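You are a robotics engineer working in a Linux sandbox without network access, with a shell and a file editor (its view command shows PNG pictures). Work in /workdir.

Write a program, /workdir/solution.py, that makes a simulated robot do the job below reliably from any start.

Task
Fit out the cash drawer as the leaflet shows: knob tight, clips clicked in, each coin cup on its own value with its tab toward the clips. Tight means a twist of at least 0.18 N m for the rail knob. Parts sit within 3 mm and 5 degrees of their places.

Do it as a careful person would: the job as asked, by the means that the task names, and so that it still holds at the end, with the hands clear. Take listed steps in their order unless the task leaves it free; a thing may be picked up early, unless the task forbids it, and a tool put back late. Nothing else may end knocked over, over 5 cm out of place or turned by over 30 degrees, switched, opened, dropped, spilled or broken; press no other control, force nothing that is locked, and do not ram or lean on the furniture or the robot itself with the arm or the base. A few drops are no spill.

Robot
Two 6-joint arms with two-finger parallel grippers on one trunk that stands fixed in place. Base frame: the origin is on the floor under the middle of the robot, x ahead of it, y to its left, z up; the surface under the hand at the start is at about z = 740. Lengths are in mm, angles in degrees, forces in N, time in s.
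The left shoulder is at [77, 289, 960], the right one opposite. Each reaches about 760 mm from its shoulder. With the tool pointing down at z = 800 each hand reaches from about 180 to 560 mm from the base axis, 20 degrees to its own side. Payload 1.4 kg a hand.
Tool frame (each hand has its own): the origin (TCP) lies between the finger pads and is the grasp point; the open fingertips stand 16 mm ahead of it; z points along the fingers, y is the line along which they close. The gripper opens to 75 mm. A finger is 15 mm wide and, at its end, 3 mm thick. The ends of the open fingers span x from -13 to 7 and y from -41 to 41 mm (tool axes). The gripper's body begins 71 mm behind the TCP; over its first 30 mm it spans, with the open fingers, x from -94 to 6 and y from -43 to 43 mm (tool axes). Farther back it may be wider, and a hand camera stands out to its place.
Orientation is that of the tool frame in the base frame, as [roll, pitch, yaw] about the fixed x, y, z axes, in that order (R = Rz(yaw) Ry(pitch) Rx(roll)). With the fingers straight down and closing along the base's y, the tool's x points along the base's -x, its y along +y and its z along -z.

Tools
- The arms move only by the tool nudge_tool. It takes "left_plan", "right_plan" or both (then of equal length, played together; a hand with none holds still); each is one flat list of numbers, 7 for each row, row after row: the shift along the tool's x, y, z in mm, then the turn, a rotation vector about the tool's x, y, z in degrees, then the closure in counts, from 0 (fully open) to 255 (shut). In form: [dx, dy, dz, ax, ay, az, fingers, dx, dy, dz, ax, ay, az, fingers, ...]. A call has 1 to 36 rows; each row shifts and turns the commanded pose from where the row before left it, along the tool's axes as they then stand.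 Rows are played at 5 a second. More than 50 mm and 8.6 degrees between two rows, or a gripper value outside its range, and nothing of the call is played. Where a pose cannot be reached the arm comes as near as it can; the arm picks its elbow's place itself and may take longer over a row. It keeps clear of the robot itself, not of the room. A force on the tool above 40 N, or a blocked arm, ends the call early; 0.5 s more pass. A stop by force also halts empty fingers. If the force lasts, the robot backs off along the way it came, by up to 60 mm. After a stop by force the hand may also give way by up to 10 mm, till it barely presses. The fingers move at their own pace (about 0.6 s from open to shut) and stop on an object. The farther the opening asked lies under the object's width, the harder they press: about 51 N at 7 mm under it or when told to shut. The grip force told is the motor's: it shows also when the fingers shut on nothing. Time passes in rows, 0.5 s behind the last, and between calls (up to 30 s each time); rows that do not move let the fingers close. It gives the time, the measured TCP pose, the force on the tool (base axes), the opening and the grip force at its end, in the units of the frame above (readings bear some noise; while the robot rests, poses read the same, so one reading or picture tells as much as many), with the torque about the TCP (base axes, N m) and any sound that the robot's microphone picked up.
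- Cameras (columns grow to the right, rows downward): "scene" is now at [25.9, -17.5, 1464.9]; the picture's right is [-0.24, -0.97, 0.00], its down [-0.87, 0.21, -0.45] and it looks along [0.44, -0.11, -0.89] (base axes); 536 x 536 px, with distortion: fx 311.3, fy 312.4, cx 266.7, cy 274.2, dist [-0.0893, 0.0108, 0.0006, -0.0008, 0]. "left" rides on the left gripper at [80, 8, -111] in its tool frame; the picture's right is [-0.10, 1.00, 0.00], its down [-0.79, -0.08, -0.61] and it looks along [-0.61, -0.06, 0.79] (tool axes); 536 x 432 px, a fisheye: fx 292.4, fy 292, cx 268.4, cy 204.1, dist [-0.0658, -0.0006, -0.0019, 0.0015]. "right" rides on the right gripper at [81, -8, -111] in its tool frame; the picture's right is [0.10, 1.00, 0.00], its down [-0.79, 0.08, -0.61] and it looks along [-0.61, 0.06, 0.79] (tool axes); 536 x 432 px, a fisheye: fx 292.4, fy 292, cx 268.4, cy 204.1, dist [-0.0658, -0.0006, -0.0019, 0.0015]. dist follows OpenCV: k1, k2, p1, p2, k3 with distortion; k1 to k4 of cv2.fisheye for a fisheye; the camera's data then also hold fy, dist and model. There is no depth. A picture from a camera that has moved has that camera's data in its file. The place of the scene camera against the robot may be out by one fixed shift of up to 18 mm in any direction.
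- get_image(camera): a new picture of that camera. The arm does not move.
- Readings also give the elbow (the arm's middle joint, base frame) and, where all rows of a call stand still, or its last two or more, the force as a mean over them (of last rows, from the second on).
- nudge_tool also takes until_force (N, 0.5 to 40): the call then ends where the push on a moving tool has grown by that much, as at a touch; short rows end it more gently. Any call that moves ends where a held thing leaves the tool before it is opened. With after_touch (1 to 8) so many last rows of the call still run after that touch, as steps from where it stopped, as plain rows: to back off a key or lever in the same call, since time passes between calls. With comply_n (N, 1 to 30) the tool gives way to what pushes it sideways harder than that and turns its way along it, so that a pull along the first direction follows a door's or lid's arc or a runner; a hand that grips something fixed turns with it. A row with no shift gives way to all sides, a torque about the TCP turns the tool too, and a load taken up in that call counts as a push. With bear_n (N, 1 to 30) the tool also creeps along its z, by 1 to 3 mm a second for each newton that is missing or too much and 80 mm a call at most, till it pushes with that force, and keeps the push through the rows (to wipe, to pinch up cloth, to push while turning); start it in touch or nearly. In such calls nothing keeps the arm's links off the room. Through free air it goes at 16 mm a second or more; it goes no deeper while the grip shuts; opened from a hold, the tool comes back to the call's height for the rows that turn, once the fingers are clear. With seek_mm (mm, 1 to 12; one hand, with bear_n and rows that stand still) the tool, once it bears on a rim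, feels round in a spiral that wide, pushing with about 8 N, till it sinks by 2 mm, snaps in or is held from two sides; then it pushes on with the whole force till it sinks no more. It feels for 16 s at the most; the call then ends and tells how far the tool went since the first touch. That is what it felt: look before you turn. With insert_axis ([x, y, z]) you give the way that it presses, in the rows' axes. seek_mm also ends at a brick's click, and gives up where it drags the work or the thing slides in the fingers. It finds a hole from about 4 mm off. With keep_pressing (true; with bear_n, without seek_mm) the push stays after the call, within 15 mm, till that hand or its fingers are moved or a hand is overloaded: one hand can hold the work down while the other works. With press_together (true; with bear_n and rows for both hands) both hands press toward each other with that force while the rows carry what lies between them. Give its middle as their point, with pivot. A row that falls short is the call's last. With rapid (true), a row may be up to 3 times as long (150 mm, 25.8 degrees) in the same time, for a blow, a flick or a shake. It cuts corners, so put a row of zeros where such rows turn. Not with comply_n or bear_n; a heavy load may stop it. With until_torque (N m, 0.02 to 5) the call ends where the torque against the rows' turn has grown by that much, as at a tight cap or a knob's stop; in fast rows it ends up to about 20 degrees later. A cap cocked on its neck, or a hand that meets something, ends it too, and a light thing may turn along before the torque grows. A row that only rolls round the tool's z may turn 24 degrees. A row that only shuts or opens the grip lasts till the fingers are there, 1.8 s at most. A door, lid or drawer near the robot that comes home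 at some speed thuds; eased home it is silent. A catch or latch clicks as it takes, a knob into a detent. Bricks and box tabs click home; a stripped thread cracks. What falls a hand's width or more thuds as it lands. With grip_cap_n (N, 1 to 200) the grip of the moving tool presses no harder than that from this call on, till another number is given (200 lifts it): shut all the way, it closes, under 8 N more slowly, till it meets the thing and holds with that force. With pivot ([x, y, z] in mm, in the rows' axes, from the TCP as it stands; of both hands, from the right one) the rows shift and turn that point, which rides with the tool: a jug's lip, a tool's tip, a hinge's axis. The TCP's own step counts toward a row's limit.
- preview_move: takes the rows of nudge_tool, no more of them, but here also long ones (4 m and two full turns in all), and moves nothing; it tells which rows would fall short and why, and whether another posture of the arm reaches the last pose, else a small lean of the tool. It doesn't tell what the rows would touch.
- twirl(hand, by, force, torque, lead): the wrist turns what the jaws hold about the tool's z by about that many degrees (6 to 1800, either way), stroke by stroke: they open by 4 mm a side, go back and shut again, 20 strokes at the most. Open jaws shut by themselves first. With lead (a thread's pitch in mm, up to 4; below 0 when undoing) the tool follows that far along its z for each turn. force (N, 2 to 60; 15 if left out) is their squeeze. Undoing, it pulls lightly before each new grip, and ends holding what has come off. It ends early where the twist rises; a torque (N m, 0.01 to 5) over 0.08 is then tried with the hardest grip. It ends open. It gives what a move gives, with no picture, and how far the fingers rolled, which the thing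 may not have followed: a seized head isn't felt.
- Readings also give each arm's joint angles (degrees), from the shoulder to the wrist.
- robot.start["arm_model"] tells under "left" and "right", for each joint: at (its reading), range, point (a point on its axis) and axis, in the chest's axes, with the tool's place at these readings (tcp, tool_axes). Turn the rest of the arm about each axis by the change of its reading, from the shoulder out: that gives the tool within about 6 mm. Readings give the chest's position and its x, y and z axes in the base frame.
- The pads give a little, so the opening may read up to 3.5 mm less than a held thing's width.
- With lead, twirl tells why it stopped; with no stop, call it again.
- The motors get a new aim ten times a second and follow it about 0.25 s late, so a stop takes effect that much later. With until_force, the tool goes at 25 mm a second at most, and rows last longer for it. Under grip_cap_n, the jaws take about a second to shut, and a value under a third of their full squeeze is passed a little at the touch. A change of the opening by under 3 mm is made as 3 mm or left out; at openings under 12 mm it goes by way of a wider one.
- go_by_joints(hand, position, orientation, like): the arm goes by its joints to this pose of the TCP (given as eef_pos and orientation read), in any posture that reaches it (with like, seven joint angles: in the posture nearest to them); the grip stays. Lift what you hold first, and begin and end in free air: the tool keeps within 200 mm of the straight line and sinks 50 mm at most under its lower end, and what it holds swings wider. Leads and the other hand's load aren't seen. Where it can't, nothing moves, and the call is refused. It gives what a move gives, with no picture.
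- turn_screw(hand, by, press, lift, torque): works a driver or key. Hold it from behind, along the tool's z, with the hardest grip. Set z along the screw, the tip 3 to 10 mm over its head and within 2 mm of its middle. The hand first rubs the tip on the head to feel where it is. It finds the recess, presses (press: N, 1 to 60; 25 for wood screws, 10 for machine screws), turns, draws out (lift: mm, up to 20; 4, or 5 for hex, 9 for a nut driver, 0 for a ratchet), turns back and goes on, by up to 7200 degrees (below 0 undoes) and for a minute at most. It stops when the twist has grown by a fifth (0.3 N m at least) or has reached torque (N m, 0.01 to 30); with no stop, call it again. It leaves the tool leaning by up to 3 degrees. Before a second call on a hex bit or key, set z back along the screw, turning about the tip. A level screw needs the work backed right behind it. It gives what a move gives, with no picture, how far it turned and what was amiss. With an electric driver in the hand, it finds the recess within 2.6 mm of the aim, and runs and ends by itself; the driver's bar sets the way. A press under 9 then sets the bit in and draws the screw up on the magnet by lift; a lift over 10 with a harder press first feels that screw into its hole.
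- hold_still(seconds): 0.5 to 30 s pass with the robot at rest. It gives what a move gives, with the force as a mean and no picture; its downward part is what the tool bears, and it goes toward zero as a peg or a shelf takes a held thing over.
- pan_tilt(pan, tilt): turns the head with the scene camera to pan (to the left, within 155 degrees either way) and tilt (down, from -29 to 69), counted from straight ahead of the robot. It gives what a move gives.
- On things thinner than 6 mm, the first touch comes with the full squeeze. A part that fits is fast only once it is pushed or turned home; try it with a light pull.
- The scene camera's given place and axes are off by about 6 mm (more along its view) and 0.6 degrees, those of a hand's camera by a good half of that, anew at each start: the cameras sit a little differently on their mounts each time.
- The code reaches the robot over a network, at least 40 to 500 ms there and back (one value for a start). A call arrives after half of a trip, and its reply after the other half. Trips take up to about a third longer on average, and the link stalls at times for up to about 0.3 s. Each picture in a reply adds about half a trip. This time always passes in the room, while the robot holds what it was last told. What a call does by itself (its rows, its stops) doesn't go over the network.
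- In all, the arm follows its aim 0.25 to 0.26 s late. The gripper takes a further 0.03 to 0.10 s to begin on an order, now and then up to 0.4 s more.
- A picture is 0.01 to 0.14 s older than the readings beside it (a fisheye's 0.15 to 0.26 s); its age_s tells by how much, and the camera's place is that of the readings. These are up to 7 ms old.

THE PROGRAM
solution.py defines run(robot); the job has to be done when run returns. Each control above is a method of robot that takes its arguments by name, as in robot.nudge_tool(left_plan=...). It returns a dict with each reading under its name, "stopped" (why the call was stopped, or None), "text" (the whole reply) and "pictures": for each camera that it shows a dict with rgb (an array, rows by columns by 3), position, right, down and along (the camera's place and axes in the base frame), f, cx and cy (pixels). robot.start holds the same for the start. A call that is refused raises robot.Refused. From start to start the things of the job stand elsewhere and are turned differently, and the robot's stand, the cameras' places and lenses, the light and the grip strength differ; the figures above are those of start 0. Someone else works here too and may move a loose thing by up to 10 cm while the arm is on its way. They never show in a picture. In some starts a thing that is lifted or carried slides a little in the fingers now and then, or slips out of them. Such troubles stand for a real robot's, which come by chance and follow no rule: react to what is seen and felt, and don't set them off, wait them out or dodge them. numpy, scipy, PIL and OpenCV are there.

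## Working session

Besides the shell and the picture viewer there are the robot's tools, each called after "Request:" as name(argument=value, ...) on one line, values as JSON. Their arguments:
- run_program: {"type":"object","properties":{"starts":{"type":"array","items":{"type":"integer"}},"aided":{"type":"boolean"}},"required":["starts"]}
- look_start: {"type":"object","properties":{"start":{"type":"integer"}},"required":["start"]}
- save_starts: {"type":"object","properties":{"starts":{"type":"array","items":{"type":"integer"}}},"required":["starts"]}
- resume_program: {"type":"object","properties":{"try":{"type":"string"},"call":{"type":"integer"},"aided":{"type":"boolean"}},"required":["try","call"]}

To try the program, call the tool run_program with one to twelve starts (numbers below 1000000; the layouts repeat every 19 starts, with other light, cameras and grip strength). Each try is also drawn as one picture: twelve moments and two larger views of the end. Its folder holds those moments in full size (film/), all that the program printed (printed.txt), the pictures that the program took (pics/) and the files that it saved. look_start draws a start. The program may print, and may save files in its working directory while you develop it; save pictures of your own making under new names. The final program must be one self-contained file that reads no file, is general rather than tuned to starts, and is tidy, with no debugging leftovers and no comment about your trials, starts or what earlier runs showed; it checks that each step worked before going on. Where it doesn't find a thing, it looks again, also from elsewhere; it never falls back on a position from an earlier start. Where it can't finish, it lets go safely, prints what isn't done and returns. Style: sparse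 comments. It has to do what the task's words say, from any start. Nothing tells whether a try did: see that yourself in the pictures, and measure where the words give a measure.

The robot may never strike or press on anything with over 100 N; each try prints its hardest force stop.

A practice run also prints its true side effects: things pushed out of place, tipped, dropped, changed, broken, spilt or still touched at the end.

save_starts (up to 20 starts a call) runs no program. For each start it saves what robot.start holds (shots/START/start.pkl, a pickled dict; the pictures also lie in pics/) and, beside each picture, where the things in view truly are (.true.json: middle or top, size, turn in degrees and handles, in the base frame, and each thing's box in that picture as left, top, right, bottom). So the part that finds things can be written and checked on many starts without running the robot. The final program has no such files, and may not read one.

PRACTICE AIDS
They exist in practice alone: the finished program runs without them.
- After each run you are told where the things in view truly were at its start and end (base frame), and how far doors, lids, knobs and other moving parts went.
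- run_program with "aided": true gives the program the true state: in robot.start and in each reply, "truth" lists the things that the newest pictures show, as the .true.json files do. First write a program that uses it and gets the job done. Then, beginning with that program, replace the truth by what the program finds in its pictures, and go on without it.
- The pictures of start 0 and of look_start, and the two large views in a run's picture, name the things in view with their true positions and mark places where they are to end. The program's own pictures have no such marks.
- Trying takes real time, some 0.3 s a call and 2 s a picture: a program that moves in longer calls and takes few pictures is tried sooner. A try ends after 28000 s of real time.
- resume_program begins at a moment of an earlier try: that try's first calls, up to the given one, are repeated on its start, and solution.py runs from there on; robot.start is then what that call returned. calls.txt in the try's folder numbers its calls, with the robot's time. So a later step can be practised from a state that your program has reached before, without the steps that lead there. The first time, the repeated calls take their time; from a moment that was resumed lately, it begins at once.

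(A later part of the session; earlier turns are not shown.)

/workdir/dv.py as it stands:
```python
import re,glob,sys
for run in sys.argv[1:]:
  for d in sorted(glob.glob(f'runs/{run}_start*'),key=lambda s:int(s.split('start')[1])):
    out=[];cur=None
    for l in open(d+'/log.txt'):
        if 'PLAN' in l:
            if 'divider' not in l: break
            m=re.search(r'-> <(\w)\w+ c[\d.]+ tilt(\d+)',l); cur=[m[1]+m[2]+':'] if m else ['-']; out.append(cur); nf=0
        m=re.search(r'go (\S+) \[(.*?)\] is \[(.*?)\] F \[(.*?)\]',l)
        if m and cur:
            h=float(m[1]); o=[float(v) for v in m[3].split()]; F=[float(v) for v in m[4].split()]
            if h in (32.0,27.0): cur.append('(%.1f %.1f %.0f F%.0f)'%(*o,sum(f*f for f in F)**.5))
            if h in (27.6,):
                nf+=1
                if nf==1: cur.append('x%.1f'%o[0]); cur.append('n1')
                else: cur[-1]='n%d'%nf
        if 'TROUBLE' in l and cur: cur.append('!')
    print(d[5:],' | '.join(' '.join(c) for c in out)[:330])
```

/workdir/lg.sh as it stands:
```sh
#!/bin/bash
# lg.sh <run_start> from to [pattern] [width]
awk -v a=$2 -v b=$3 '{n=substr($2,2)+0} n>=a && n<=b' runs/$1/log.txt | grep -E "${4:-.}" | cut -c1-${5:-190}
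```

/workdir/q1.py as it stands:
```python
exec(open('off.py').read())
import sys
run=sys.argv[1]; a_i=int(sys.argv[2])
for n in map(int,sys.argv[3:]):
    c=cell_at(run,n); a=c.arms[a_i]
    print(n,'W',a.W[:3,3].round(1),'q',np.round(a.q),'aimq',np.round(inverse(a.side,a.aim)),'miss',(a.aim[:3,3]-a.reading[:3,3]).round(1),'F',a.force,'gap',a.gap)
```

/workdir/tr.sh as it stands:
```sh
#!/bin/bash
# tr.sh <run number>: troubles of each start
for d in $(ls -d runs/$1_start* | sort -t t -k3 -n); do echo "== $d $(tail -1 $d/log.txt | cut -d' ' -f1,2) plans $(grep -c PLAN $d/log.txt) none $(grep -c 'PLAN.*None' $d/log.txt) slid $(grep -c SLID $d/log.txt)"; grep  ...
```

Request:
run_program(starts=[29,22,32,25,38,39,40,42,43,48,52,53], aided=true)

```text
start 29: the program ran to its end; ended at 443 s after 197 calls; force stops 0; side effects: none; picture: runs/041_start29/film.png
truly, at the start (base frame, mm): note divider middle [340.0, 275.0, 774.0], turned -90.0 degrees; note divider middle [340.0, 315.0, 774.0], turned -90.0 degrees; note divider middle [340.0, 355.0, 774.0], turned -90.0 degrees; clip rail middle [425.0, 460.0, 767.0], turned 0.0 degrees; coin cup middle [461.0, -381.0, 778.0], turned -95.0 degrees; coin cup middle [402.0, -189.0, 780.0], turned 89.0 degrees; coin cup middle [473.0, -274.0, 780.0], turned 111.0 degrees; coin cup middle [305.0, -175.0, 780.0], turned -90.0 degrees; coin cup middle [558.0, -324.0, 780.0], turned 1.0 degrees; coin cup middle [580.0, -155.0, 780.0], turned -52.0 degrees; coin cup middle [298.0, -266.0, 780.0], turned 119.0 degrees; coin cup middle [465.0, -175.0, 780.0], turned -90.0 degrees; rail knob middle [335.0, 405.0, 767.0], turned -90.0 degrees; note clip middle [525.0, 404.0, 787.0], turned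 -90.0 degrees; note clip middle [564.0, 239.0, 760.0], turned -74.0 degrees; note clip middle [479.0, 294.0, 764.0], turned 135.0 degrees
truly, at the end (base frame, mm): note divider middle [465.0, -15.0, 778.0], turned -90.0 degrees; note divider middle [465.0, 60.0, 778.0], turned -90.0 degrees; note divider middle [465.0, 135.0, 778.0], turned -90.0 degrees; clip rail middle [540.0, 60.0, 803.0], turned -90.0 degrees; coin cup middle [461.0, -382.0, 777.0], turned -94.0 degrees; coin cup middle [402.0, -189.0, 780.0], turned 89.0 degrees; coin cup middle [473.0, -274.0, 780.0], turned 111.0 degrees; coin cup middle [305.0, -175.0, 780.0], turned -90.0 degrees; coin cup middle [558.0, -324.0, 780.0], turned 1.0 degrees; coin cup middle [580.0, -155.0, 780.0], turned -52.0 degrees; coin cup middle [298.0, -266.0, 780.0], turned 119.0 degrees; coin cup middle [465.0, -175.0, 780.0], turned -90.0 degrees; rail knob middle [624.0, -22.0, 752.0], turned 49.0 degrees; note clip middle [525.0, 404.0, 787.0], turned -90.0 degrees; note clip middle [564.0, 239.0, 760.0], turned -74.0 degrees; note clip middle [479.0, 294.0, 764.0], turned 135.0 degrees
Not done: knob, clip, clip, clip, clip, white cup, grey cup, red cup, blue cup, orange cup, green cup, yellow cup, purple cup

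start 22: the program ran to its end; ended at 764 s after 506 calls; force stops 0; side effects: none; picture: runs/041_start22/film.png
truly, at the start (base frame, mm): note divider middle [340.0, 175.0, 774.0], turned -90.0 degrees; note divider middle [340.0, 215.0, 774.0], turned -90.0 degrees; note divider middle [340.0, 255.0, 774.0], turned -90.0 degrees; clip rail middle [425.0, 360.0, 767.0], turned 0.0 degrees; coin cup middle [471.0, -424.0, 780.0], turned 101.0 degrees; coin cup middle [385.0, -275.0, 780.0], turned -90.0 degrees; coin cup middle [567.0, -385.0, 780.0], turned -11.0 degrees; coin cup middle [305.0, -275.0, 780.0], turned -90.0 degrees; coin cup middle [299.0, -487.0, 775.0], turned -178.0 degrees; coin cup middle [547.0, -303.0, 780.0], turned -27.0 degrees; coin cup middle [305.0, -380.0, 780.0], turned -90.0 degrees; coin cup middle [465.0, -275.0, 780.0], turned -90.0 degrees; rail knob middle [388.0, 316.0, 767.0], turned -5.0 degrees; note clip middle [525.0, 304.0, 787.0], turned -90.0 degrees; note clip middle [524.0, 260.0, 787.0], turned -90.0 degrees; note clip middle [525.0, 216.0, 787.0], turned -90.0 degrees
truly, at the end (base frame, mm): note divider middle [464.0, -115.0, 778.0], turned -90.0 degrees; note divider middle [465.0, -40.0, 778.0], turned -90.0 degrees; note divider middle [465.0, 34.0, 778.0], turned -90.0 degrees; clip rail middle [539.0, -41.0, 803.0], turned -90.0 degrees; coin cup middle [373.0, 73.0, 784.0], turned -90.0 degrees; coin cup middle [373.0, -4.0, 784.0], turned -90.0 degrees; coin cup middle [373.0, -78.0, 784.0], turned -90.0 degrees; coin cup middle [373.0, -155.0, 784.0], turned -90.0 degrees; coin cup middle [321.0, 71.0, 784.0], turned -90.0 degrees; coin cup middle [321.0, -3.0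, 784.0], turned -90.0 degrees; coin cup middle [322.0, -78.0, 784.0], turned -91.0 degrees; coin cup middle [321.0, -154.0, 784.0], turned -91.0 degrees; rail knob middle [539.0, -40.0, 821.0], turned -96.0 degrees; note clip middle [504.0, 72.0, 794.0], turned -90.0 degrees; note clip middle [503.0, -3.0, 794.0], turned -90.0 degrees; note clip middle [503.0, -78.0, 794.0], turned -90.0 degrees
The drawer is fitted out.

start 32: the program ran to its end; ended at 839 s after 472 calls; force stops 0; side effects: none; picture: runs/041_start32/film.png
truly, at the start (base frame, mm): note divider middle [290.0, 125.0, 774.0], turned -90.0 degrees; note divider middle [290.0, 165.0, 774.0], turned -90.0 degrees; note divider middle [290.0, 205.0, 774.0], turned -90.0 degrees; clip rail middle [375.0, 310.0, 767.0], turned 0.0 degrees; coin cup middle [526.0, -510.0, 780.0], turned 173.0 degrees; coin cup middle [335.0, -325.0, 780.0], turned -90.0 degrees; coin cup middle [424.0, -536.0, 776.0], turned 129.0 degrees; coin cup middle [298.0, -520.0, 780.0], turned 34.0 degrees; coin cup middle [352.0, -430.0, 780.0], turned -150.0 degrees; coin cup middle [536.0, -343.0, 780.0], turned 169.0 degrees; coin cup middle [257.0, -325.0, 780.0], turned 128.0 degrees; coin cup middle [449.0, -389.0, 780.0], turned -104.0 degrees; rail knob middle [384.0, 237.0, 767.0], turned -161.0 degrees; note clip middle [475.0, 254.0, 787.0], turned -90.0 degrees; note clip middle [474.0, 210.0, 787.0], turned -90.0 degrees; note clip middle [475.0, 166.0, 787.0], turned -90.0 degrees
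truly, at the end (base frame, mm): note divider middle [415.0, -165.0, 778.0], turned -90.0 degrees; note divider middle [414.0, -90.0, 778.0], turned 90.0 degrees; note divider middle [415.0, -16.0, 778.0], turned -90.0 degrees; clip rail middle [490.0, -90.0, 803.0], turned -90.0 degrees; coin cup middle [322.0, 23.0, 784.0], turned -90.0 degrees; coin cup middle [323.0, -53.0, 784.0], turned -90.0 degrees; coin cup middle [322.0, -128.0, 784.0], turned -91.0 degrees; coin cup middle [322.0, -203.0, 784.0], turned -90.0 degrees; coin cup middle [271.0, 23.0, 784.0], turned -90.0 degrees; coin cup middle [271.0, -53.0, 784.0], turned -90.0 degrees; coin cup middle [271.0, -128.0, 784.0], turned -90.0 degrees; coin cup middle [271.0, -204.0, 784.0], turned -90.0 degrees; rail knob middle [489.0, -90.0, 821.0], turned 143.0 degrees; note clip middle [454.0, 22.0, 794.0], turned -90.0 degrees; note clip middle [454.0, -53.0, 794.0], turned -90.0 degrees; note clip middle [454.0, -128.0, 794.0], turned -90.0 degrees
The drawer is fitted out.

start 25: the program ran to its end; ended at 840 s after 513 calls; force stops 0; side effects: none; picture: runs/041_start25/film.png
truly, at the start (base frame, mm): note divider middle [240.0, 175.0, 774.0], turned -90.0 degrees; note divider middle [240.0, 215.0, 774.0], turned -90.0 degrees; note divider middle [240.0, 255.0, 774.0], turned -90.0 degrees; clip rail middle [325.0, 360.0, 767.0], turned 0.0 degrees; coin cup middle [395.0, -387.0, 780.0], turned -157.0 degrees; coin cup middle [282.0, -314.0, 780.0], turned -130.0 degrees; coin cup middle [432.0, -484.0, 777.0], turned -113.0 degrees; coin cup middle [205.0, -275.0, 780.0], turned -90.0 degrees; coin cup middle [299.0, -523.0, 763.0], turned 174.0 degrees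; coin cup middle [479.0, -277.0, 780.0], turned -172.0 degrees; coin cup middle [216.0, -438.0, 780.0], turned -62.0 degrees; coin cup middle [365.0, -275.0, 780.0], turned -90.0 degrees; rail knob middle [235.0, 305.0, 767.0], turned -90.0 degrees; note clip middle [425.0, 304.0, 787.0], turned -90.0 degrees; note clip middle [424.0, 260.0, 787.0], turned -90.0 degrees; note clip middle [425.0, 216.0, 787.0], turned -90.0 degrees
truly, at the end (base frame, mm): note divider middle [366.0, -114.0, 778.0], turned -90.0 degrees; note divider middle [365.0, -40.0, 778.0], turned -90.0 degrees; note divider middle [366.0, 35.0, 778.0], turned -90.0 degrees; clip rail middle [440.0, -40.0, 803.0], turned -90.0 degrees; coin cup middle [274.0, 74.0, 784.0], turned -90.0 degrees; coin cup middle [274.0, -2.0, 784.0], turned -90.0 degrees; coin cup middle [274.0, -78.0, 784.0], turned -90.0 degrees; coin cup middle [274.0, -153.0, 784.0], turned -90.0 degrees; coin cup middle [222.0, 73.0, 784.0], turned -90.0 degrees; coin cup middle [223.0, -2.0, 784.0], turned -90.0 degrees; coin cup middle [221.0, -77.0, 784.0], turned -90.0 degrees; coin cup middle [223.0, -151.0, 784.0], turned -90.0 degrees; rail knob middle [440.0, -40.0, 821.0], turned -39.0 degrees; note clip middle [404.0, 72.0, 794.0], turned -89.0 degrees; note clip middle [404.0, -3.0, 794.0], turned -90.0 degrees; note clip middle [404.0, -77.0, 794.0], turned -90.0 degrees
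The drawer is fitted out.

start 38: the program ran to its end; ended at 822 s after 507 calls; force stops 0; side effects: none; picture: runs/041_start38/film.png
truly, at the start (base frame, mm): note divider middle [290.0, 75.0, 774.0], turned -90.0 degrees; note divider middle [290.0, 115.0, 774.0], turned -90.0 degrees; note divider middle [290.0, 155.0, 774.0], turned -90.0 degrees; clip rail middle [375.0, 260.0, 767.0], turned 0.0 degrees; coin cup middle [522.0, -579.0, 778.0], turned -105.0 degrees; coin cup middle [334.0, -622.0, 763.0], turned -179.0 degrees; coin cup middle [427.0, -503.0, 780.0], turned 66.0 degrees; coin cup middle [255.0, -375.0, 780.0], turned -90.0 degrees; coin cup middle [331.0, -403.0, 780.0], turned -17.0 degrees; coin cup middle [524.0, -355.0, 780.0], turned -64.0 degrees; coin cup middle [255.0, -480.0, 780.0], turned -90.0 degrees; coin cup middle [420.0, -404.0, 780.0], turned 83.0 degrees; rail knob middle [285.0, 205.0, 767.0], turned -90.0 degrees; note clip middle [475.0, 204.0, 787.0], turned -90.0 degrees; note clip middle [474.0, 160.0, 787.0], turned -90.0 degrees; note clip middle [475.0, 116.0, 787.0], turned -90.0 degrees
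truly, at the end (base frame, mm): note divider middle [415.0, -215.0, 778.0], turned -90.0 degrees; note divider middle [415.0, -140.0, 778.0], turned -90.0 degrees; note divider middle [415.0, -64.0, 778.0], turned -90.0 degrees; clip rail middle [489.0, -141.0, 803.0], turned -90.0 degrees; coin cup middle [322.0, -28.0, 784.0], turned -90.0 degrees; coin cup middle [323.0, -102.0, 784.0], turned -90.0 degrees; coin cup middle [322.0, -178.0, 784.0], turned -90.0 degrees; coin cup middle [322.0, -254.0, 784.0], turned -90.0 degrees; coin cup middle [271.0, -27.0, 784.0], turned -90.0 degrees; coin cup middle [272.0, -102.0, 784.0], turned -91.0 degrees; coin cup middle [271.0, -177.0, 784.0], turned -90.0 degrees; coin cup middle [271.0, -252.0, 784.0], turned -90.0 degrees; rail knob middle [489.0, -140.0, 821.0], turned -171.0 degrees; note clip middle [453.0, -28.0, 794.0], turned -90.0 degrees; note clip middle [453.0, -103.0, 794.0], turned -91.0 degrees; note clip middle [453.0, -178.0, 794.0], turned -90.0 degrees
The drawer is fitted out.

start 39: the program ran to its end; ended at 858 s after 468 calls; force stops 0; side effects: none; picture: runs/041_start39/film.png
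truly, at the start (base frame, mm): note divider middle [240.0, 75.0, 774.0], turned -90.0 degrees; note divider middle [240.0, 115.0, 774.0], turned -90.0 degrees; note divider middle [240.0, 155.0, 774.0], turned -90.0 degrees; clip rail middle [325.0, 260.0, 767.0], turned 0.0 degrees; coin cup middle [354.0, -466.0, 780.0], turned 178.0 degrees; coin cup middle [389.0, -586.0, 776.0], turned -13.0 degrees; coin cup middle [445.0, -480.0, 780.0], turned -90.0 degrees; coin cup middle [205.0, -375.0, 780.0], turned -90.0 degrees; coin cup middle [207.0, -587.0, 776.0], turned 71.0 degrees; coin cup middle [484.0, -379.0, 780.0], turned -53.0 degrees; coin cup middle [205.0, -480.0, 780.0], turned -90.0 degrees; coin cup middle [365.0, -375.0, 780.0], turned -90.0 degrees; rail knob middle [331.0, 44.0, 767.0], turned -157.0 degrees; note clip middle [425.0, 204.0, 787.0], turned -90.0 degrees; note clip middle [424.0, 160.0, 787.0], turned -90.0 degrees; note clip middle [425.0, 116.0, 787.0], turned -90.0 degrees
truly, at the end (base frame, mm): note divider middle [365.0, -215.0, 778.0], turned -90.0 degrees; note divider middle [366.0, -140.0, 778.0], turned -90.0 degrees; note divider middle [366.0, -65.0, 778.0], turned -90.0 degrees; clip rail middle [439.0, -140.0, 803.0], turned -90.0 degrees; coin cup middle [274.0, -26.0, 784.0], turned -90.0 degrees; coin cup middle [273.0, -103.0, 784.0], turned -90.0 degrees; coin cup middle [273.0, -178.0, 784.0], turned -91.0 degrees; coin cup middle [273.0, -252.0, 784.0], turned -91.0 degrees; coin cup middle [222.0, -26.0, 784.0], turned -90.0 degrees; coin cup middle [222.0, -102.0, 784.0], turned -90.0 degrees; coin cup middle [222.0, -177.0, 784.0], turned -91.0 degrees; coin cup middle [223.0, -252.0, 784.0],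 turned -90.0 degrees; rail knob middle [440.0, -140.0, 821.0], turned 154.0 degrees; note clip middle [403.0, -27.0, 794.0], turned -90.0 degrees; note clip middle [403.0, -102.0, 794.0], turned -90.0 degrees; note clip middle [403.0, -177.0, 794.0], turned -90.0 degrees
The drawer is fitted out.

start 40: the program ran to its end; ended at 1023 s after 578 calls; force stops 0; side effects: none; picture: runs/041_start40/film.png
truly, at the start (base frame, mm): note divider middle [390.0, 225.0, 774.0], turned -90.0 degrees; note divider middle [390.0, 265.0, 774.0], turned -90.0 degrees; note divider middle [390.0, 305.0, 774.0], turned -90.0 degrees; clip rail middle [475.0, 410.0, 767.0], turned 0.0 degrees; coin cup middle [515.0, -330.0, 780.0], turned -90.0 degrees; coin cup middle [424.0, -211.0, 780.0], turned 88.0 degrees; coin cup middle [509.0, -200.0, 780.0], turned 27.0 degrees; coin cup middle [355.0, -225.0, 780.0], turned -90.0 degrees; coin cup middle [442.0, -356.0, 780.0], turned -173.0 degrees; coin cup middle [546.0, -433.0, 777.0], turned -31.0 degrees; coin cup middle [355.0, -330.0, 780.0], turned -90.0 degrees; coin cup middle [622.0, -218.0, 780.0], turned 88.0 degrees; rail knob middle [418.0, 192.0, 767.0], turned 174.0 degrees; note clip middle [575.0, 354.0, 787.0], turned -90.0 degrees; note clip middle [574.0, 310.0, 787.0], turned -90.0 degrees; note clip middle [575.0, 266.0, 787.0], turned -90.0 degrees
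truly, at the end (base frame, mm): note divider middle [516.0, -65.0, 778.0], turned -90.0 degrees; note divider middle [516.0, 10.0, 778.0], turned -90.0 degrees; note divider middle [516.0, 85.0, 778.0], turned -90.0 degrees; clip rail middle [590.0, 10.0, 803.0], turned -90.0 degrees; coin cup middle [423.0, 124.0, 784.0], turned -89.0 degrees; coin cup middle [424.0, 47.0, 784.0], turned -90.0 degrees; coin cup middle [423.0, -28.0, 784.0], turned -90.0 degrees; coin cup middle [424.0, -103.0, 784.0], turned -90.0 degrees; coin cup middle [372.0, 123.0, 784.0], turned -90.0 degrees; coin cup middle [372.0, 47.0, 784.0], turned -90.0 degrees; coin cup middle [372.0, -27.0, 784.0], turned -90.0 degrees; coin cup middle [372.0, -102.0, 784.0], turned -90.0 degrees; rail knob middle [590.0, 10.0, 821.0], turned 171.0 degrees; note clip middle [554.0, 123.0, 794.0], turned -90.0 degrees; note clip middle [554.0, 48.0, 794.0], turned -90.0 degrees; note clip middle [554.0, -27.0, 794.0], turned -90.0 degrees
The drawer is fitted out.

start 42: the program ran to its end; ended at 900 s after 584 calls; force stops 0; side effects: none; picture: runs/041_start42/film.png
truly, at the start (base frame, mm): note divider middle [340.0, 175.0, 774.0], turned -90.0 degrees; note divider middle [340.0, 215.0, 774.0], turned -90.0 degrees; note divider middle [340.0, 255.0, 774.0], turned -90.0 degrees; clip rail middle [425.0, 360.0, 767.0], turned 0.0 degrees; coin cup middle [389.0, -486.0, 776.0], turned -116.0 degrees; coin cup middle [377.0, -253.0, 780.0], turned -104.0 degrees; coin cup middle [586.0, -387.0, 780.0], turned 118.0 degrees; coin cup middle [305.0, -275.0, 780.0], turned -90.0 degrees; coin cup middle [436.0, -359.0, 780.0], turned 14.0 degrees; coin cup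 middle [566.0, -308.0, 780.0], turned -179.0 degrees; coin cup middle [305.0, -380.0, 780.0], turned -90.0 degrees; coin cup middle [465.0, -275.0, 780.0], turned -90.0 degrees; rail knob middle [335.0, 305.0, 767.0], turned -90.0 degrees; note clip middle [525.0, 304.0, 787.0], turned -90.0 degrees; note clip middle [524.0, 260.0, 787.0], turned -90.0 degrees; note clip middle [604.0, 4.0, 759.0], turned 26.0 degrees
truly, at the end (base frame, mm): note divider middle [465.0, -116.0, 778.0], turned -90.0 degrees; note divider middle [466.0, -40.0, 778.0], turned -90.0 degrees; note divider middle [466.0, 35.0, 778.0], turned -90.0 degrees; clip rail middle [540.0, -40.0, 803.0], turned -90.0 degrees; coin cup middle [374.0, 74.0, 784.0], turned -90.0 degrees; coin cup middle [374.0, -3.0, 784.0], turned -90.0 degrees; coin cup middle [373.0, -78.0, 784.0], turned -90.0 degrees; coin cup middle [373.0, -153.0, 784.0], turned -90.0 degrees; coin cup middle [321.0, 72.0, 784.0], turned -91.0 degrees; coin cup middle [322.0, -2.0, 784.0], turned -90.0 degrees; coin cup middle [321.0, -78.0, 784.0], turned -90.0 degrees; coin cup middle [321.0, -153.0, 784.0], turned -90.0 degrees; rail knob middle [540.0, -40.0, 821.0], turned 174.0 degrees; note clip middle [504.0, 72.0, 794.0], turned -90.0 degrees; note clip middle [504.0, -3.0, 794.0], turned -90.0 degrees; note clip middle [503.0, -153.0, 794.0], turned -89.0 degrees
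The drawer is fitted out.

start 43: the program ran to its end; ended at 970 s after 600 calls; force stops 0; side effects: none; picture: runs/041_start43/film.png
truly, at the start (base frame, mm): note divider middle [390.0, 225.0, 774.0], turned -90.0 degrees; note divider middle [390.0, 265.0, 774.0], turned -90.0 degrees; note divider middle [390.0, 305.0, 774.0], turned -90.0 degrees; clip rail middle [475.0, 410.0, 767.0], turned 0.0 degrees; coin cup middle [515.0, -330.0, 780.0], turned -90.0 degrees; coin cup middle [422.0, -232.0, 780.0], turned 75.0 degrees; coin cup middle [658.0, -368.0, 776.0], turned 4.0 degrees; coin cup middle [563.0, -420.0, 780.0], turned -84.0 degrees; coin cup middle [435.0, -330.0, 780.0], turned -90.0 degrees; coin cup middle [461.0, -435.0, 777.0], turned -116.0 degrees; coin cup middle [361.0, -410.0, 780.0], turned 79.0 degrees; coin cup middle [558.0, -219.0, 780.0], turned -92.0 degrees; rail knob middle [407.0, 350.0, 767.0], turned -29.0 degrees; note clip middle [653.0, 109.0, 758.0], turned 6.0 degrees; note clip middle [574.0, 310.0, 787.0], turned -90.0 degrees; note clip middle [575.0, 266.0, 787.0], turned -90.0 degrees
truly, at the end (base frame, mm): note divider middle [515.0, -66.0, 778.0], turned -90.0 degrees; note divider middle [516.0, 9.0, 778.0], turned -90.0 degrees; note divider middle [516.0, 84.0, 778.0], turned -90.0 degrees; clip rail middle [591.0, 9.0, 803.0], turned -90.0 degrees; coin cup middle [424.0, 123.0, 784.0], turned -90.0 degrees; coin cup middle [424.0, 47.0, 784.0], turned -90.0 degrees; coin cup middle [424.0, -29.0, 784.0], turned -90.0 degrees; coin cup middle [424.0, -105.0, 784.0], turned -90.0 degrees; coin cup middle [372.0, 121.0, 784.0], turned -90.0 degrees; coin cup middle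 [373.0, 47.0, 784.0], turned -90.0 degrees; coin cup middle [373.0, -27.0, 784.0], turned -90.0 degrees; coin cup middle [374.0, -104.0, 784.0], turned -90.0 degrees; rail knob middle [590.0, 9.0, 821.0], turned -109.0 degrees; note clip middle [555.0, -103.0, 794.0], turned -90.0 degrees; note clip middle [554.0, 122.0, 794.0], turned -90.0 degrees; note clip middle [554.0, 47.0, 794.0], turned -90.0 degrees
The drawer is fitted out.

start 48: the program ran to its end; ended at 990 s after 612 calls; force stops 0; side effects: none; picture: runs/041_start48/film.png
truly, at the start (base frame, mm): note divider middle [340.0, 275.0, 774.0], turned -90.0 degrees; note divider middle [340.0, 315.0, 774.0], turned -90.0 degrees; note divider middle [340.0, 355.0, 774.0], turned -90.0 degrees; clip rail middle [425.0, 460.0, 767.0], turned 0.0 degrees; coin cup middle [461.0, -381.0, 778.0], turned -95.0 degrees; coin cup middle [402.0, -189.0, 780.0], turned 89.0 degrees; coin cup middle [473.0, -274.0, 780.0], turned 111.0 degrees; coin cup middle [305.0, -175.0, 780.0], turned -90.0 degrees; coin cup middle [558.0, -324.0, 780.0], turned 1.0 degrees; coin cup middle [580.0, -155.0, 780.0], turned -52.0 degrees; coin cup middle [298.0, -266.0, 780.0], turned 119.0 degrees; coin cup middle [465.0, -175.0, 780.0], turned -90.0 degrees; rail knob middle [335.0, 405.0, 767.0], turned -90.0 degrees; note clip middle [525.0, 404.0, 787.0], turned -90.0 degrees; note clip middle [564.0, 239.0, 760.0], turned -74.0 degrees; note clip middle [479.0, 294.0, 764.0], turned 135.0 degrees
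truly, at the end (base frame, mm): note divider middle [466.0, -16.0, 778.0], turned -90.0 degrees; note divider middle [466.0, 60.0, 778.0], turned -90.0 degrees; note divider middle [466.0, 134.0, 778.0], turned -90.0 degrees; clip rail middle [539.0, 60.0, 803.0], turned -90.0 degrees; coin cup middle [374.0, 172.0, 784.0], turned -90.0 degrees; coin cup middle [374.0, 97.0, 784.0], turned -90.0 degrees; coin cup middle [374.0, 22.0, 784.0], turned -90.0 degrees; coin cup middle [374.0, -52.0, 784.0], turned -90.0 degrees; coin cup middle [322.0, 174.0, 784.0], turned -90.0 degrees; coin cup middle [322.0, 97.0, 784.0], turned -89.0 degrees; coin cup middle [322.0, 23.0, 784.0], turned -90.0 degrees; coin cup middle [322.0, -52.0, 784.0], turned -90.0 degrees; rail knob middle [540.0, 60.0, 821.0], turned 169.0 degrees; note clip middle [503.0, 172.0, 794.0], turned -89.0 degrees; note clip middle [503.0, -53.0, 794.0], turned -90.0 degrees; note clip middle [503.0, 97.0, 794.0], turned -90.0 degrees
The drawer is fitted out.

start 52: the program ran to its end; ended at 914 s after 570 calls; force stops 0; side effects: none; picture: runs/041_start52/film.png
truly, at the start (base frame, mm): note divider middle [340.0, 225.0, 774.0], turned -90.0 degrees; note divider middle [340.0, 265.0, 774.0], turned -90.0 degrees; note divider middle [340.0, 305.0, 774.0], turned -90.0 degrees; clip rail middle [425.0, 410.0, 767.0], turned 0.0 degrees; coin cup middle [465.0, -330.0, 780.0], turned -90.0 degrees; coin cup middle [435.0, -226.0, 780.0], turned 44.0 degrees; coin cup middle [558.0, -321.0, 780.0], turned -146.0 degrees; coin cup middle [307.0, -241.0, 780.0], turned 66.0 degrees; coin cup middle [506.0, -417.0, 780.0], turned -77.0 degrees; coin cup middle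 [545.0, -225.0, 780.0], turned -90.0 degrees; coin cup middle [309.0, -436.0, 776.0], turned -10.0 degrees; coin cup middle [376.0, -341.0, 780.0], turned 155.0 degrees; rail knob middle [448.0, 325.0, 767.0], turned -2.0 degrees; note clip middle [525.0, 354.0, 787.0], turned -90.0 degrees; note clip middle [524.0, 310.0, 787.0], turned -90.0 degrees; note clip middle [600.0, 222.0, 759.0], turned 3.0 degrees
truly, at the end (base frame, mm): note divider middle [465.0, -66.0, 778.0], turned -90.0 degrees; note divider middle [465.0, 10.0, 778.0], turned -90.0 degrees; note divider middle [465.0, 85.0, 778.0], turned -90.0 degrees; clip rail middle [539.0, 9.0, 803.0], turned -90.0 degrees; coin cup middle [373.0, 124.0, 784.0], turned -90.0 degrees; coin cup middle [373.0, 47.0, 784.0], turned -90.0 degrees; coin cup middle [373.0, -28.0, 784.0], turned -90.0 degrees; coin cup middle [372.0, -102.0, 784.0], turned -90.0 degrees; coin cup middle [321.0, 122.0, 784.0], turned -90.0 degrees; coin cup middle [320.0, 47.0, 784.0], turned -90.0 degrees; coin cup middle [321.0, -28.0, 784.0], turned -90.0 degrees; coin cup middle [322.0, -102.0, 784.0], turned -90.0 degrees; rail knob middle [539.0, 10.0, 821.0], turned -55.0 degrees; note clip middle [503.0, 122.0, 794.0], turned -90.0 degrees; note clip middle [503.0, 47.0, 794.0], turned -90.0 degrees; note clip middle [503.0, -103.0, 794.0], turned -90.0 degrees
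The drawer is fitted out.

start 53: the program ran to its end; ended at 934 s after 542 calls; force stops 0; side effects: none; picture: runs/041_start53/film.png
truly, at the start (base frame, mm): note divider middle [340.0, 225.0, 774.0], turned -90.0 degrees; note divider middle [340.0, 265.0, 774.0], turned -90.0 degrees; note divider middle [340.0, 305.0, 774.0], turned -90.0 degrees; clip rail middle [425.0, 410.0, 767.0], turned 0.0 degrees; coin cup middle [289.0, -322.0, 780.0], turned 82.0 degrees; coin cup middle [399.0, -199.0, 780.0], turned 90.0 degrees; coin cup middle [551.0, -406.0, 780.0], turned 128.0 degrees; coin cup middle [305.0, -225.0, 780.0], turned -90.0 degrees; coin cup middle [541.0, -299.0, 780.0], turned 67.0 degrees; coin cup middle [344.0, -418.0, 780.0], turned -81.0 degrees; coin cup middle [430.0, -433.0, 777.0], turned -80.0 degrees; coin cup middle [545.0, -201.0, 780.0], turned -24.0 degrees; rail knob middle [395.0, 362.0, 767.0], turned -14.0 degrees; note clip middle [525.0, 354.0, 787.0], turned -90.0 degrees; note clip middle [521.0, 315.0, 764.0], turned 94.0 degrees; note clip middle [525.0, 266.0, 787.0], turned -90.0 degrees
truly, at the end (base frame, mm): note divider middle [466.0, -66.0, 778.0], turned -90.0 degrees; note divider middle [466.0, 9.0, 778.0], turned -90.0 degrees; note divider middle [466.0, 84.0, 778.0], turned -90.0 degrees; clip rail middle [540.0, 9.0, 803.0], turned -90.0 degrees; coin cup middle [374.0, 123.0, 784.0], turned -90.0 degrees; coin cup middle [375.0, 46.0, 784.0], turned -90.0 degrees; coin cup middle [375.0, -28.0, 784.0], turned -90.0 degrees; coin cup middle [375.0, -105.0, 784.0], turned -90.0 degrees; coin cup middle [323.0, 122.0, 784.0], turned -90.0 degrees; coin cup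 middle [322.0, 47.0, 784.0], turned -90.0 degrees; coin cup middle [322.0, -29.0, 784.0], turned -90.0 degrees; coin cup middle [323.0, -104.0, 784.0], turned -90.0 degrees; rail knob middle [540.0, 9.0, 821.0], turned -97.0 degrees; note clip middle [504.0, 121.0, 794.0], turned -90.0 degrees; note clip middle [505.0, -104.0, 794.0], turned -90.0 degrees; note clip middle [504.0, 46.0, 794.0], turned -90.0 degrees
The drawer is fitted out.
```

```bash
cd /workdir && ./tr.sh 041 && python dv.py 041 && ./lg.sh 041_start29 140 200 "." 200 | grep -v -E "held|SLID" | head -70
```

```text
== runs/041_start22 758 #505 plans 17 none 0 slid 0
== runs/041_start25 834 #512 plans 18 none 0 slid 0
== runs/041_start29 431 #196 plans 25 none 20 slid 0
    1x TROUBLE the fingers missed it  #152
    1x TROUBLE it is not on the stud  #156
    20x PLAN knob None  #158 #160 #162 #164
== runs/041_start32 834 #471 plans 17 none 0 slid 1
== runs/041_start38 818 #506 plans 17 none 0 slid 0
== runs/041_start39 853 #467 plans 17 none 0 slid 0
== runs/041_start40 1016 #577 plans 21 none 0 slid 2
    1x TROUBLE rail out of reach  #113
== runs/041_start42 895 #583 plans 19 none 1 slid 2
    1x TROUBLE clip it has slid in the fingers  #289
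    1x PLAN clip None  #289
== runs/041_start43 964 #599 plans 21 none 0 slid 1
    1x TROUBLE divider it does not find the rear slot  #73
    1x TROUBLE clip the fingers missed it  #291
== runs/041_start48 986 #611 plans 19 none 0 slid 2
    1x TROUBLE orange cup out of reach  #570
== runs/041_start52 908 #569 plans 20 none 1 slid 3
    1x TROUBLE clip it has slid in the fingers  #256
    1x PLAN clip None  #256
    1x STOP left stopped in row 5 (left hand): the held thing left the tool; the commanded pose is now the measured o  #268
    1x TROUBLE clip it slipped out  #268
== runs/041_start53 928 #541 plans 21 none 0 slid 0
    2x TROUBLE orange cup out of reach  #502 #504
041_start22 r38: x-0.0 n1 | l22: x-0.6 n1 | l8: x0.4 n1
041_start25 r15: x0.0 n1 | l0: x0.7 n1 | l0: x-0.2 n1
041_start29 l15: x-0.3 n1 | l8: x0.0 n1 | l0: x0.9 n2
041_start32 r8: x0.3 n1 | r8: x-0.1 n3 | l8: x0.8 n1
041_start38 r0: x0.6 n2 | r8: x0.1 n1 | r15: x-0.3 n2
041_start39 r0: x1.1 n1 | r0: x0.5 n1 | l8: x0.3 n3
041_start40 l38: x0.0 n3 | l22: x-0.3 n1 | l15: x0.1 n1
041_start42 l45: x1.8 n5 | l22: x-0.2 n3 | l15: x0.0 n1
041_start43 l38: ! | l38: x-0.6 n2 | l22: x-0.4 n1 | l15: x-0.6 n1
041_start48 l15: x-0.6 n1 | l8: x-0.3 n1 | l0: x0.8 n1
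041_start52 l30: x-0.6 n1 | l15: x0.1 n1 | l8: x-0.1 n2
041_start53 l22: x-0.8 n1 | l15: x-0.2 n1 | l8: x-0.1 n1
235 #140 look left [110.2  -4.5 123.1] fix [ 0.2 -2.4  0.4  0.2  0.  -0.1] sup 0.73 168 True
235 #140 knob <1.06 sup0.87 n94 col1.00 bl0.09 sh1.00 [114.6  -0.9  59.5] r[0.2 0.1 0. ]>
236 #141 approach 15 [ 0.4 -0.5 -0.4  0.1 -0.5 -0. ] [ 3.8 -2.6  1.9]
237 #142 approach 0 [ 1.2  0.3  1.7 -0.  -0.2  0.1] [ 8.6 -6.3  0.5]
238 #143 approach 0 [-1.5  1.7 -2.6  0.4  0.4 -0.1] [-8.   6.5 -0.7]
239 #144 approach 0 [-0.6 -0.5  0.5 -0.2  0.3 -0. ] [-4.3  4.  -1.4]
245 #146 stroke 19 most 0.00 0.13 24.3 [-6.   7.7 -9.4  2.9  1.8 -0.2]
255 #152 TROUBLE the fingers missed it
255 #152 STROKE left 17 [-33.7  51.5  61.6  47.1  27.9  61.2] [-23.   55.5  54.2  54.5 -27.8 -71.8]
257 #154 look left [110.3  -1.7 120.2] fix [-0.1  0.7  0.8  0.1  0.   0.1] sup 0.85 162 True
257 #154 knob <-0.14 sup0.12 n95 col-0.00 bl0.15 sh1.00 [114.6  -0.1  62.3] r[-0.   0.1 -0. ]>
259 #156 TROUBLE it is not on the stud
262 #158 look left [110.7  49.6 144.5] fix [ 0.5  0.3  0.3 -0.1  0.3 -0. ] sup 0.80 754 True
262 #158 track knob <0.12 sup0.32 n49 col0.00 bl0.10 sh1.00 [113.4  -0.3  53.3] r[0.  0.  0.1]>
262 #158 detect knob <0.12 sup0.32 n49 col0.00 bl0.10 sh1.00 [113.4  -0.3  53.3] r[0.  0.  0.1]> <0.95 sup0.77 n54 col0.92 bl0.09 sh1.00 [188.5 -72.1  -1.1] r[79.8 44.6 31.6]>
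262 #158 PLAN knob None
274 #160 look left [187.4 -31.3 101.9] fix [-0.8 -0.9 -1.4  0.   0.2 -0.1] sup 0.85 107 True
274 #160 track knob <1.02 sup0.85 n78 col0.93 bl0.07 sh1.00 [187.2 -73.   -1.2] r[80.  44.5 31.4]>
274 #160 detect knob <1.02 sup0.85 n78 col0.93 bl0.07 sh1.00 [187.2 -73.   -1.2] r[80.  44.5 31.4]> <1.02 sup0.84 n79 col0.93 bl0.07 sh1.00 [187.3 -73.   -1.2] r[87.6 31.7 45. ]>
274 #160 PLAN knob None
283 #162 look left [184.4 -31.2  97.1] fix [ 0.3 -0.4  0.6  0.  -0.1 -0.1] sup 0.83 130 True
283 #162 track knob <1.04 sup0.87 n79 col0.94 bl0.07 sh1.00 [187.7 -73.3  -1.2] r[80.  44.5 31.4]>
283 #162 detect knob <1.04 sup0.87 n79 col0.94 bl0.07 sh1.00 [187.7 -73.3  -1.2] r[80.  44.5 31.4]> <1.06 sup0.89 n75 col0.94 bl0.07 sh1.00 [187.7 -73.2  -1.2] r[87.6 31.8 45.1]>
283 #162 PLAN knob None
291 #164 look left [186.4 -32.4 100.9] fix [-0.3 -0.1 -0.5  0.   0.1 -0.1] sup 0.83 115 True
291 #164 track knob <1.05 sup0.87 n73 col0.94 bl0.07 sh1.00 [187.2 -72.8  -1.2] r[87.6 31.7 45. ]>
291 #164 detect knob <1.05 sup0.87 n73 col0.94 bl0.07 sh1.00 [187.2 -72.8  -1.2] r[87.6 31.7 45. ]> <1.05 sup0.87 n73 col0.94 bl0.07 sh1.00 [187.2 -72.8  -1.2] r[87.6 31.7 45. ]>
291 #164 PLAN knob None
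300 #166 look left [184.2 -31.4  97.1] fix [ 0.7 -0.   0.5  0.  -0.  -0. ] sup 0.80 129 True
300 #166 track knob <1.07 sup0.90 n75 col0.94 bl0.07 sh1.00 [188.1 -72.9  -1.2] r[87.5 31.8 45.1]>
300 #166 detect knob <1.07 sup0.90 n75 col0.94 bl0.07 sh1.00 [188.1 -72.9  -1.2] r[87.5 31.8 45.1]> <1.07 sup0.90 n75 col0.94 bl0.07 sh1.00 [188.1 -72.9  -1.2] r[87.5 31.8 45.2]>
300 #166 PLAN knob None
309 #168 look left [186.5 -32.2 101.6] fix [-0.3  0.2 -0.5 -0.   0.1  0. ] sup 0.83 114 True
309 #168 track knob <1.03 sup0.85 n73 col0.94 bl0.06 sh1.00 [187.3 -72.1  -1.3] r[87.5 31.9 45.3]>
309 #168 detect knob <1.03 sup0.85 n73 col0.94 bl0.06 sh1.00 [187.3 -72.1  -1.3] r[87.5 31.9 45.3]> <1.03 sup0.85 n73 col0.94 bl0.06 sh1.00 [187.3 -72.1  -1.3] r[87.5 31.9 45.2]>
309 #168 PLAN knob None
318 #170 look left [184.7 -31.   97.9] fix [ 0.6  0.3  0.5  0.  -0.   0. ] sup 0.81 130 True
318 #170 track knob <1.05 sup0.89 n75 col0.94 bl0.07 sh1.00 [188.1 -72.1  -1.2] r[87.6 31.9 45.2]>
318 #170 detect knob <1.05 sup0.89 n75 col0.94 bl0.07 sh1.00 [188.1 -72.1  -1.2] r[87.6 31.9 45.2]> <1.05 sup0.89 n75 col0.94 bl0.07 sh1.00 [188.1 -72.1  -1.2] r[87.6 32.  45.2]>
318 #170 PLAN knob None
327 #172 look left [186.6 -31.  100.8] fix [ 0.2  0.2 -0.3 -0.   0.   0.1] sup 0.80 116 True
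327 #172 track knob <1.04 sup0.87 n73 col0.93 bl0.07 sh1.00 [187.6 -70.9  -1.2] r[87.5 32.2 45.4]>
327 #172 detect knob <1.04 sup0.87 n73 col0.93 bl0.07 sh1.00 [187.6 -70.9  -1.2] r[87.5 32.2 45.4]> <1.02 sup0.84 n78 col0.93 bl0.07 sh1.00 [187.5 -70.9  -1.3] r[79.8 44.9 31.8]>
327 #172 PLAN knob None
336 #174 look left [185.7 -30.2  99.6] fix [ 0.4  0.3  0.1 -0.  -0.   0.1] sup 0.79 123 True
336 #174 track knob <1.06 sup0.90 n74 col0.93 bl0.08 sh1.00 [188.  -70.7  -1.2] r[87.5 32.1 45.4]>
336 #174 detect knob <1.06 sup0.90 n74 col0.93 bl0.08 sh1.00 [188.  -70.7  -1.2] r[87.5 32.1 45.4]> <1.06 sup0.90 n74 col0.93 bl0.08 sh1.00 [188.  -70.7  -1.2] r[87.5 32.  45.3]>
336 #174 PLAN knob None
344 #176 look left [185.5 -30.   99.5] fix [ 0.3  0.2  0.1 -0.   0.   0. ] sup 0.79 123 True
344 #176 track knob <1.04 sup0.89 n74 col0.93 bl0.08 sh1.00 [187.9 -70.7  -1.2] r[87.6 31.9 45.2]>
344 #176 detect knob <1.04 sup0.89 n74 col0.93 bl0.08 sh1.00 [187.9 -70.7  -1.2] r[87.6 31.9 45.2]> <1.04 sup0.89 n74 col0.93 bl0.08 sh1.00 [187.9 -70.7  -1.2] r[87.5 31.9 45.2]>
344 #176 PLAN knob None
353 #178 look left [185.4 -29.9  99.7] fix [-0.   0.3 -0.1 -0.   0.   0. ] sup 0.80 123 True
353 #178 track knob <1.06 sup0.90 n74 col0.94 bl0.07 sh1.00 [187.6 -70.9  -1.2] r[87.6 32.  45.2]>
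353 #178 detect knob <1.06 sup0.90 n74 col0.94 bl0.07 sh1.00 [187.6 -70.9  -1.2] r[87.6 32.  45.2]> <1.06 sup0.90 n74 col0.94 bl0.07 sh1.00 [187.6 -70.9  -1.2] r[87.6 31.9 45.2]>
353 #178 PLAN knob None
362 #180 look left [184.6 -30.4  97.8] fix [-0.2  0.3  0.   0.  -0.   0. ] sup 0.82 126 True
362 #180 track knob <1.04 sup0.88 n75 col0.93 bl0.07 sh1.00 [187.7 -72.   -1.2] r[87.6 31.8 45.1]>
362 #180 detect knob <1.04 sup0.88 n75 col0.93 bl0.07 sh1.00 [187.7 -72.   -1.2] r[87.6 31.8 45.1]> <1.04 sup0.87 n75 col0.93 bl0.07 sh1.00 [187.7 -72.   -1.2] r[87.6 31.8 45.1]>
362 #180 PLAN knob None
371 #182 look left [185.1 -31.1  99.2] fix [-0.1  0.2 -0.  -0.  -0.   0. ] sup 0.83 124 True
371 #182 track knob <1.05 sup0.89 n74 col0.93 bl0.07 sh1.00 [187.7 -72.4  -1.2] r[87.6 31.7 45. ]>
371 #182 detect knob <1.05 sup0.89 n74 col0.93 bl0.07 sh1.00 [187.7 -72.4  -1.2] r[87.6 31.7 45. ]> <1.05 sup0.89 n74 col0.93 bl0.07 sh1.00 [187.7 -72.4  -1.2] r[87.6 31.7 45. ]>
371 #182 PLAN knob None
380 #184 look left [185.5 -31.3  99.7] fix [-0.1  0.1 -0.  -0.  -0.   0. ] sup 0.85 119 True
380 #184 track knob <1.05 sup0.89 n74 col0.93 bl0.07 sh1.00 [187.5 -72.4  -1.2] r[87.6 31.8 45.1]>
380 #184 detect knob <1.05 sup0.89 n74 col0.93 bl0.07 sh1.00 [187.5 -72.4  -1.2] r[87.6 31.8 45.1]> <1.05 sup0.89 n74 col0.93 bl0.07 sh1.00 [187.5 -72.4  -1.2] r[87.6 31.8 45.1]>
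380 #184 PLAN knob None
388 #186 look left [185.7 -31.4  99.7] fix [-0.1  0.1 -0.1 -0.  -0.   0. ] sup 0.85 119 True
388 #186 track knob <1.05 sup0.88 n74 col0.92 bl0.06 sh1.00 [187.5 -72.3  -1.2] r[87.6 31.9 45.2]>
```

```bash
cd /workdir && python q1.py 041_start29 0 144 145 146 147 148 149 150 151 152; cat runs/041_start29/calls.txt | sed -n 143,153p | cut -c1-200; ls runs/041_start29 runs/041_start29/film; grep STROKE runs/041_start*/log.txt | cut -c1-170; cat off.py
```

```text
144 W [111.   -4.1  86.4] q [-37.  59.  48.  62.  38.  82.] aimq [-37.  59.  48.  62.  39.  82.] miss [-0.8  0.8 -0.9] F [-4.3  4.  -1.4] gap 50.0
145 W [111.2  -3.5  85.5] q [-37.  59.  48.  62.  38.  82.] aimq [-37.  59.  48.  62.  39.  82.] miss [-1.   0.2 -0. ] F [-3.4  2.6  0.3] gap 24.3
146 W [122.   -1.8  95.8] q [-20.  58.  48.  60. -39. -83.] aimq [-20.  59.  48.  62. -36. -83.] miss [ -6.3   7.8 -13.2] F [-7.1  1.7  7.4] gap 24.3
147 W [123.5  -0.9  95.2] q [-20.  59.  47.  60. -38. -83.] aimq [-20.  58.  48.  60. -39. -83.] miss [-1.5 -0.9  0.6] F [-5.1  1.2 -0.6] gap 24.3
148 W [123.6  -1.3  95.6] q [-20.  59.  47.  60. -38. -83.] aimq [-20.  58.  48.  60. -39. -83.] miss [-1.6 -0.5  0.2] F [-4.2  0.8 -2.1] gap 50.3
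149 W [111.4  -4.5  87.2] q [-37.  59.  47.  63.  38.  82.] aimq [-37.  59.  48.  63.  38.  82.] miss [-1.3  0.2 -1.4] F [-7.1  8.   0.1] gap 50.3
150 W [110.3  -3.   84.7] q [-37.  59.  48.  62.  38.  82.] aimq [-37.  59.  48.  63.  38.  82.] miss [-0.2 -1.3  1.4] F [ 8.2 -6.6  0.2] gap 0.0
151 W [111.   -4.2  87.6] q [-37.  59.  47.  63.  38.  82.] aimq [-37.  59.  48.  63.  38.  82.] miss [-0.9 -0.1 -1.7] F [-2.9  3.6  0.2] gap 50.2
152 W [112.8  -4.3 124.5] q [-36.  60.  37.  72.  38.  82.] aimq [-37.  59.  38.  71.  38.  82.] miss [-2.2  0.2 -2.4] F [-8.3  8.2 -1.2] gap 50.2
143 238.0 s nudge_tool
144 238.8 s nudge_tool
145 240.3 s nudge_tool
146 244.7 s nudge_tool
147 245.5 s nudge_tool
148 246.5 s nudge_tool
149 251.4 s nudge_tool
150 252.6 s nudge_tool
151 254.0 s nudge_tool
152 255.4 s nudge_tool
153 256.8 s nudge_tool
runs/041_start29:
calls.txt
film
film.png
log.txt
pics
printed.txt
solution.py
state

runs/041_start29/film:
00_0s.png
01_13s.png
02_51s.png
03_77s.png
04_100s.png
05_128s.png
06_153s.png
07_196s.png
08_235s.png
09_291s.png
10_371s.png
11_443s.png
runs/041_start22/log.txt:221 #142 STROKE right 17 [23.7 59.5 47.4 58.9 28.9 68.5] [ 34.3  56.4  53.6  52.8 -26.7 -64.4]
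runs/041_start25/log.txt:234 #139 STROKE right 20 [37.2 49.2 65.4 64.5  5.3 74.4] [ 32.5  49.3  65.3  64.1  -8.4 -72.7]
runs/041_start29/log.txt:231 #138 STROKE left 20 [-36.6  58.7  49.5  61.   38.   81.9] [-20.3  59.   49.3  60.7 -36.5 -83.4]
runs/041_start29/log.txt:255 #152 STROKE left 17 [-33.7  51.5  61.6  47.1  27.9  61.2] [-23.   55.5  54.2  54.5 -27.8 -71.8]
runs/041_start32/log.txt:250 #136 STROKE right 20 [27.5 52.4 59.5 67.8  9.7 86.1] [ 23.1  54.   56.6  66.5  -4.4 -61.4]
runs/041_start38/log.txt:247 #147 STROKE right 20 [22.1 47.  69.6 61.5  8.9 71.5] [ 17.4  47.2  69.1  61.6  -5.7 -75.5]
runs/041_start39/log.txt:264 #138 STROKE right 20 [25.4 38.2 84.8 55.5  6.6 69.7] [ 20.4  37.9  85.4  56.3  -7.8 -77. ]
runs/041_start40/log.txt:297 #153 STROKE left 12 [-35.6  63.4  47.1  38.8  33.6  40.8] [-21.6  61.9  50.5  35.7 -32.8 -41.7]
runs/041_start42/log.txt:248 #145 STROKE right 14 [24.  59.5 48.5 56.2 23.2 47.7] [ 32.8  59.2  48.9  56.  -25.8 -57.4]
runs/041_start43/log.txt:304 #175 STROKE left 14 [-38.1  62.7  51.1  34.8  43.3  51. ] [-19.   61.5  54.1  31.  -44.6 -46.1]
runs/041_start48/log.txt:238 #135 STROKE left 20 [-36.5  58.9  49.3  60.9  38.   81.3] [-20.1  58.7  49.9  60.7 -36.5 -84.2]
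runs/041_start52/log.txt:230 #142 STROKE right 14 [25.1 56.9 57.8 39.7 38.3 55.6] [ 41.6  53.   65.5  31.7 -37.1 -46.9]
runs/041_start53/log.txt:282 #158 STROKE left 17 [-41.6  61.2  48.9  52.3  43.4  65.2] [-22.9  61.4  48.8  51.8 -41.5 -69.1]
# offline cell from a saved state
exec(open('show.py').read().split("if __name__")[0])
for _f in ['dev/a1.py','dev/c1.py']+sorted(glob.glob('dev/s?.py'))+['dev/dbg.py']: exec(compile(open(_f).read(),_f,'exec'))
np.set_printoptions(precision=2,suppress=True,linewidth=200)
def log(*a): print(*a)
class Bot:
    start=pickle.load(open('shots/0/start.pkl','rb'))
def cell_at(run,n):
    run=glob.glob('runs/'+run+'*')[0][5:]; c=Cell(Bot()); restore(c,state(run,n)); c.run=run; return c
def view_at(c,n):
    v=shot(c.run,n,None); balance(v,c.seen(None,c.arms['right' in picture(c.run,n)]),np.ones(3)); return v
```

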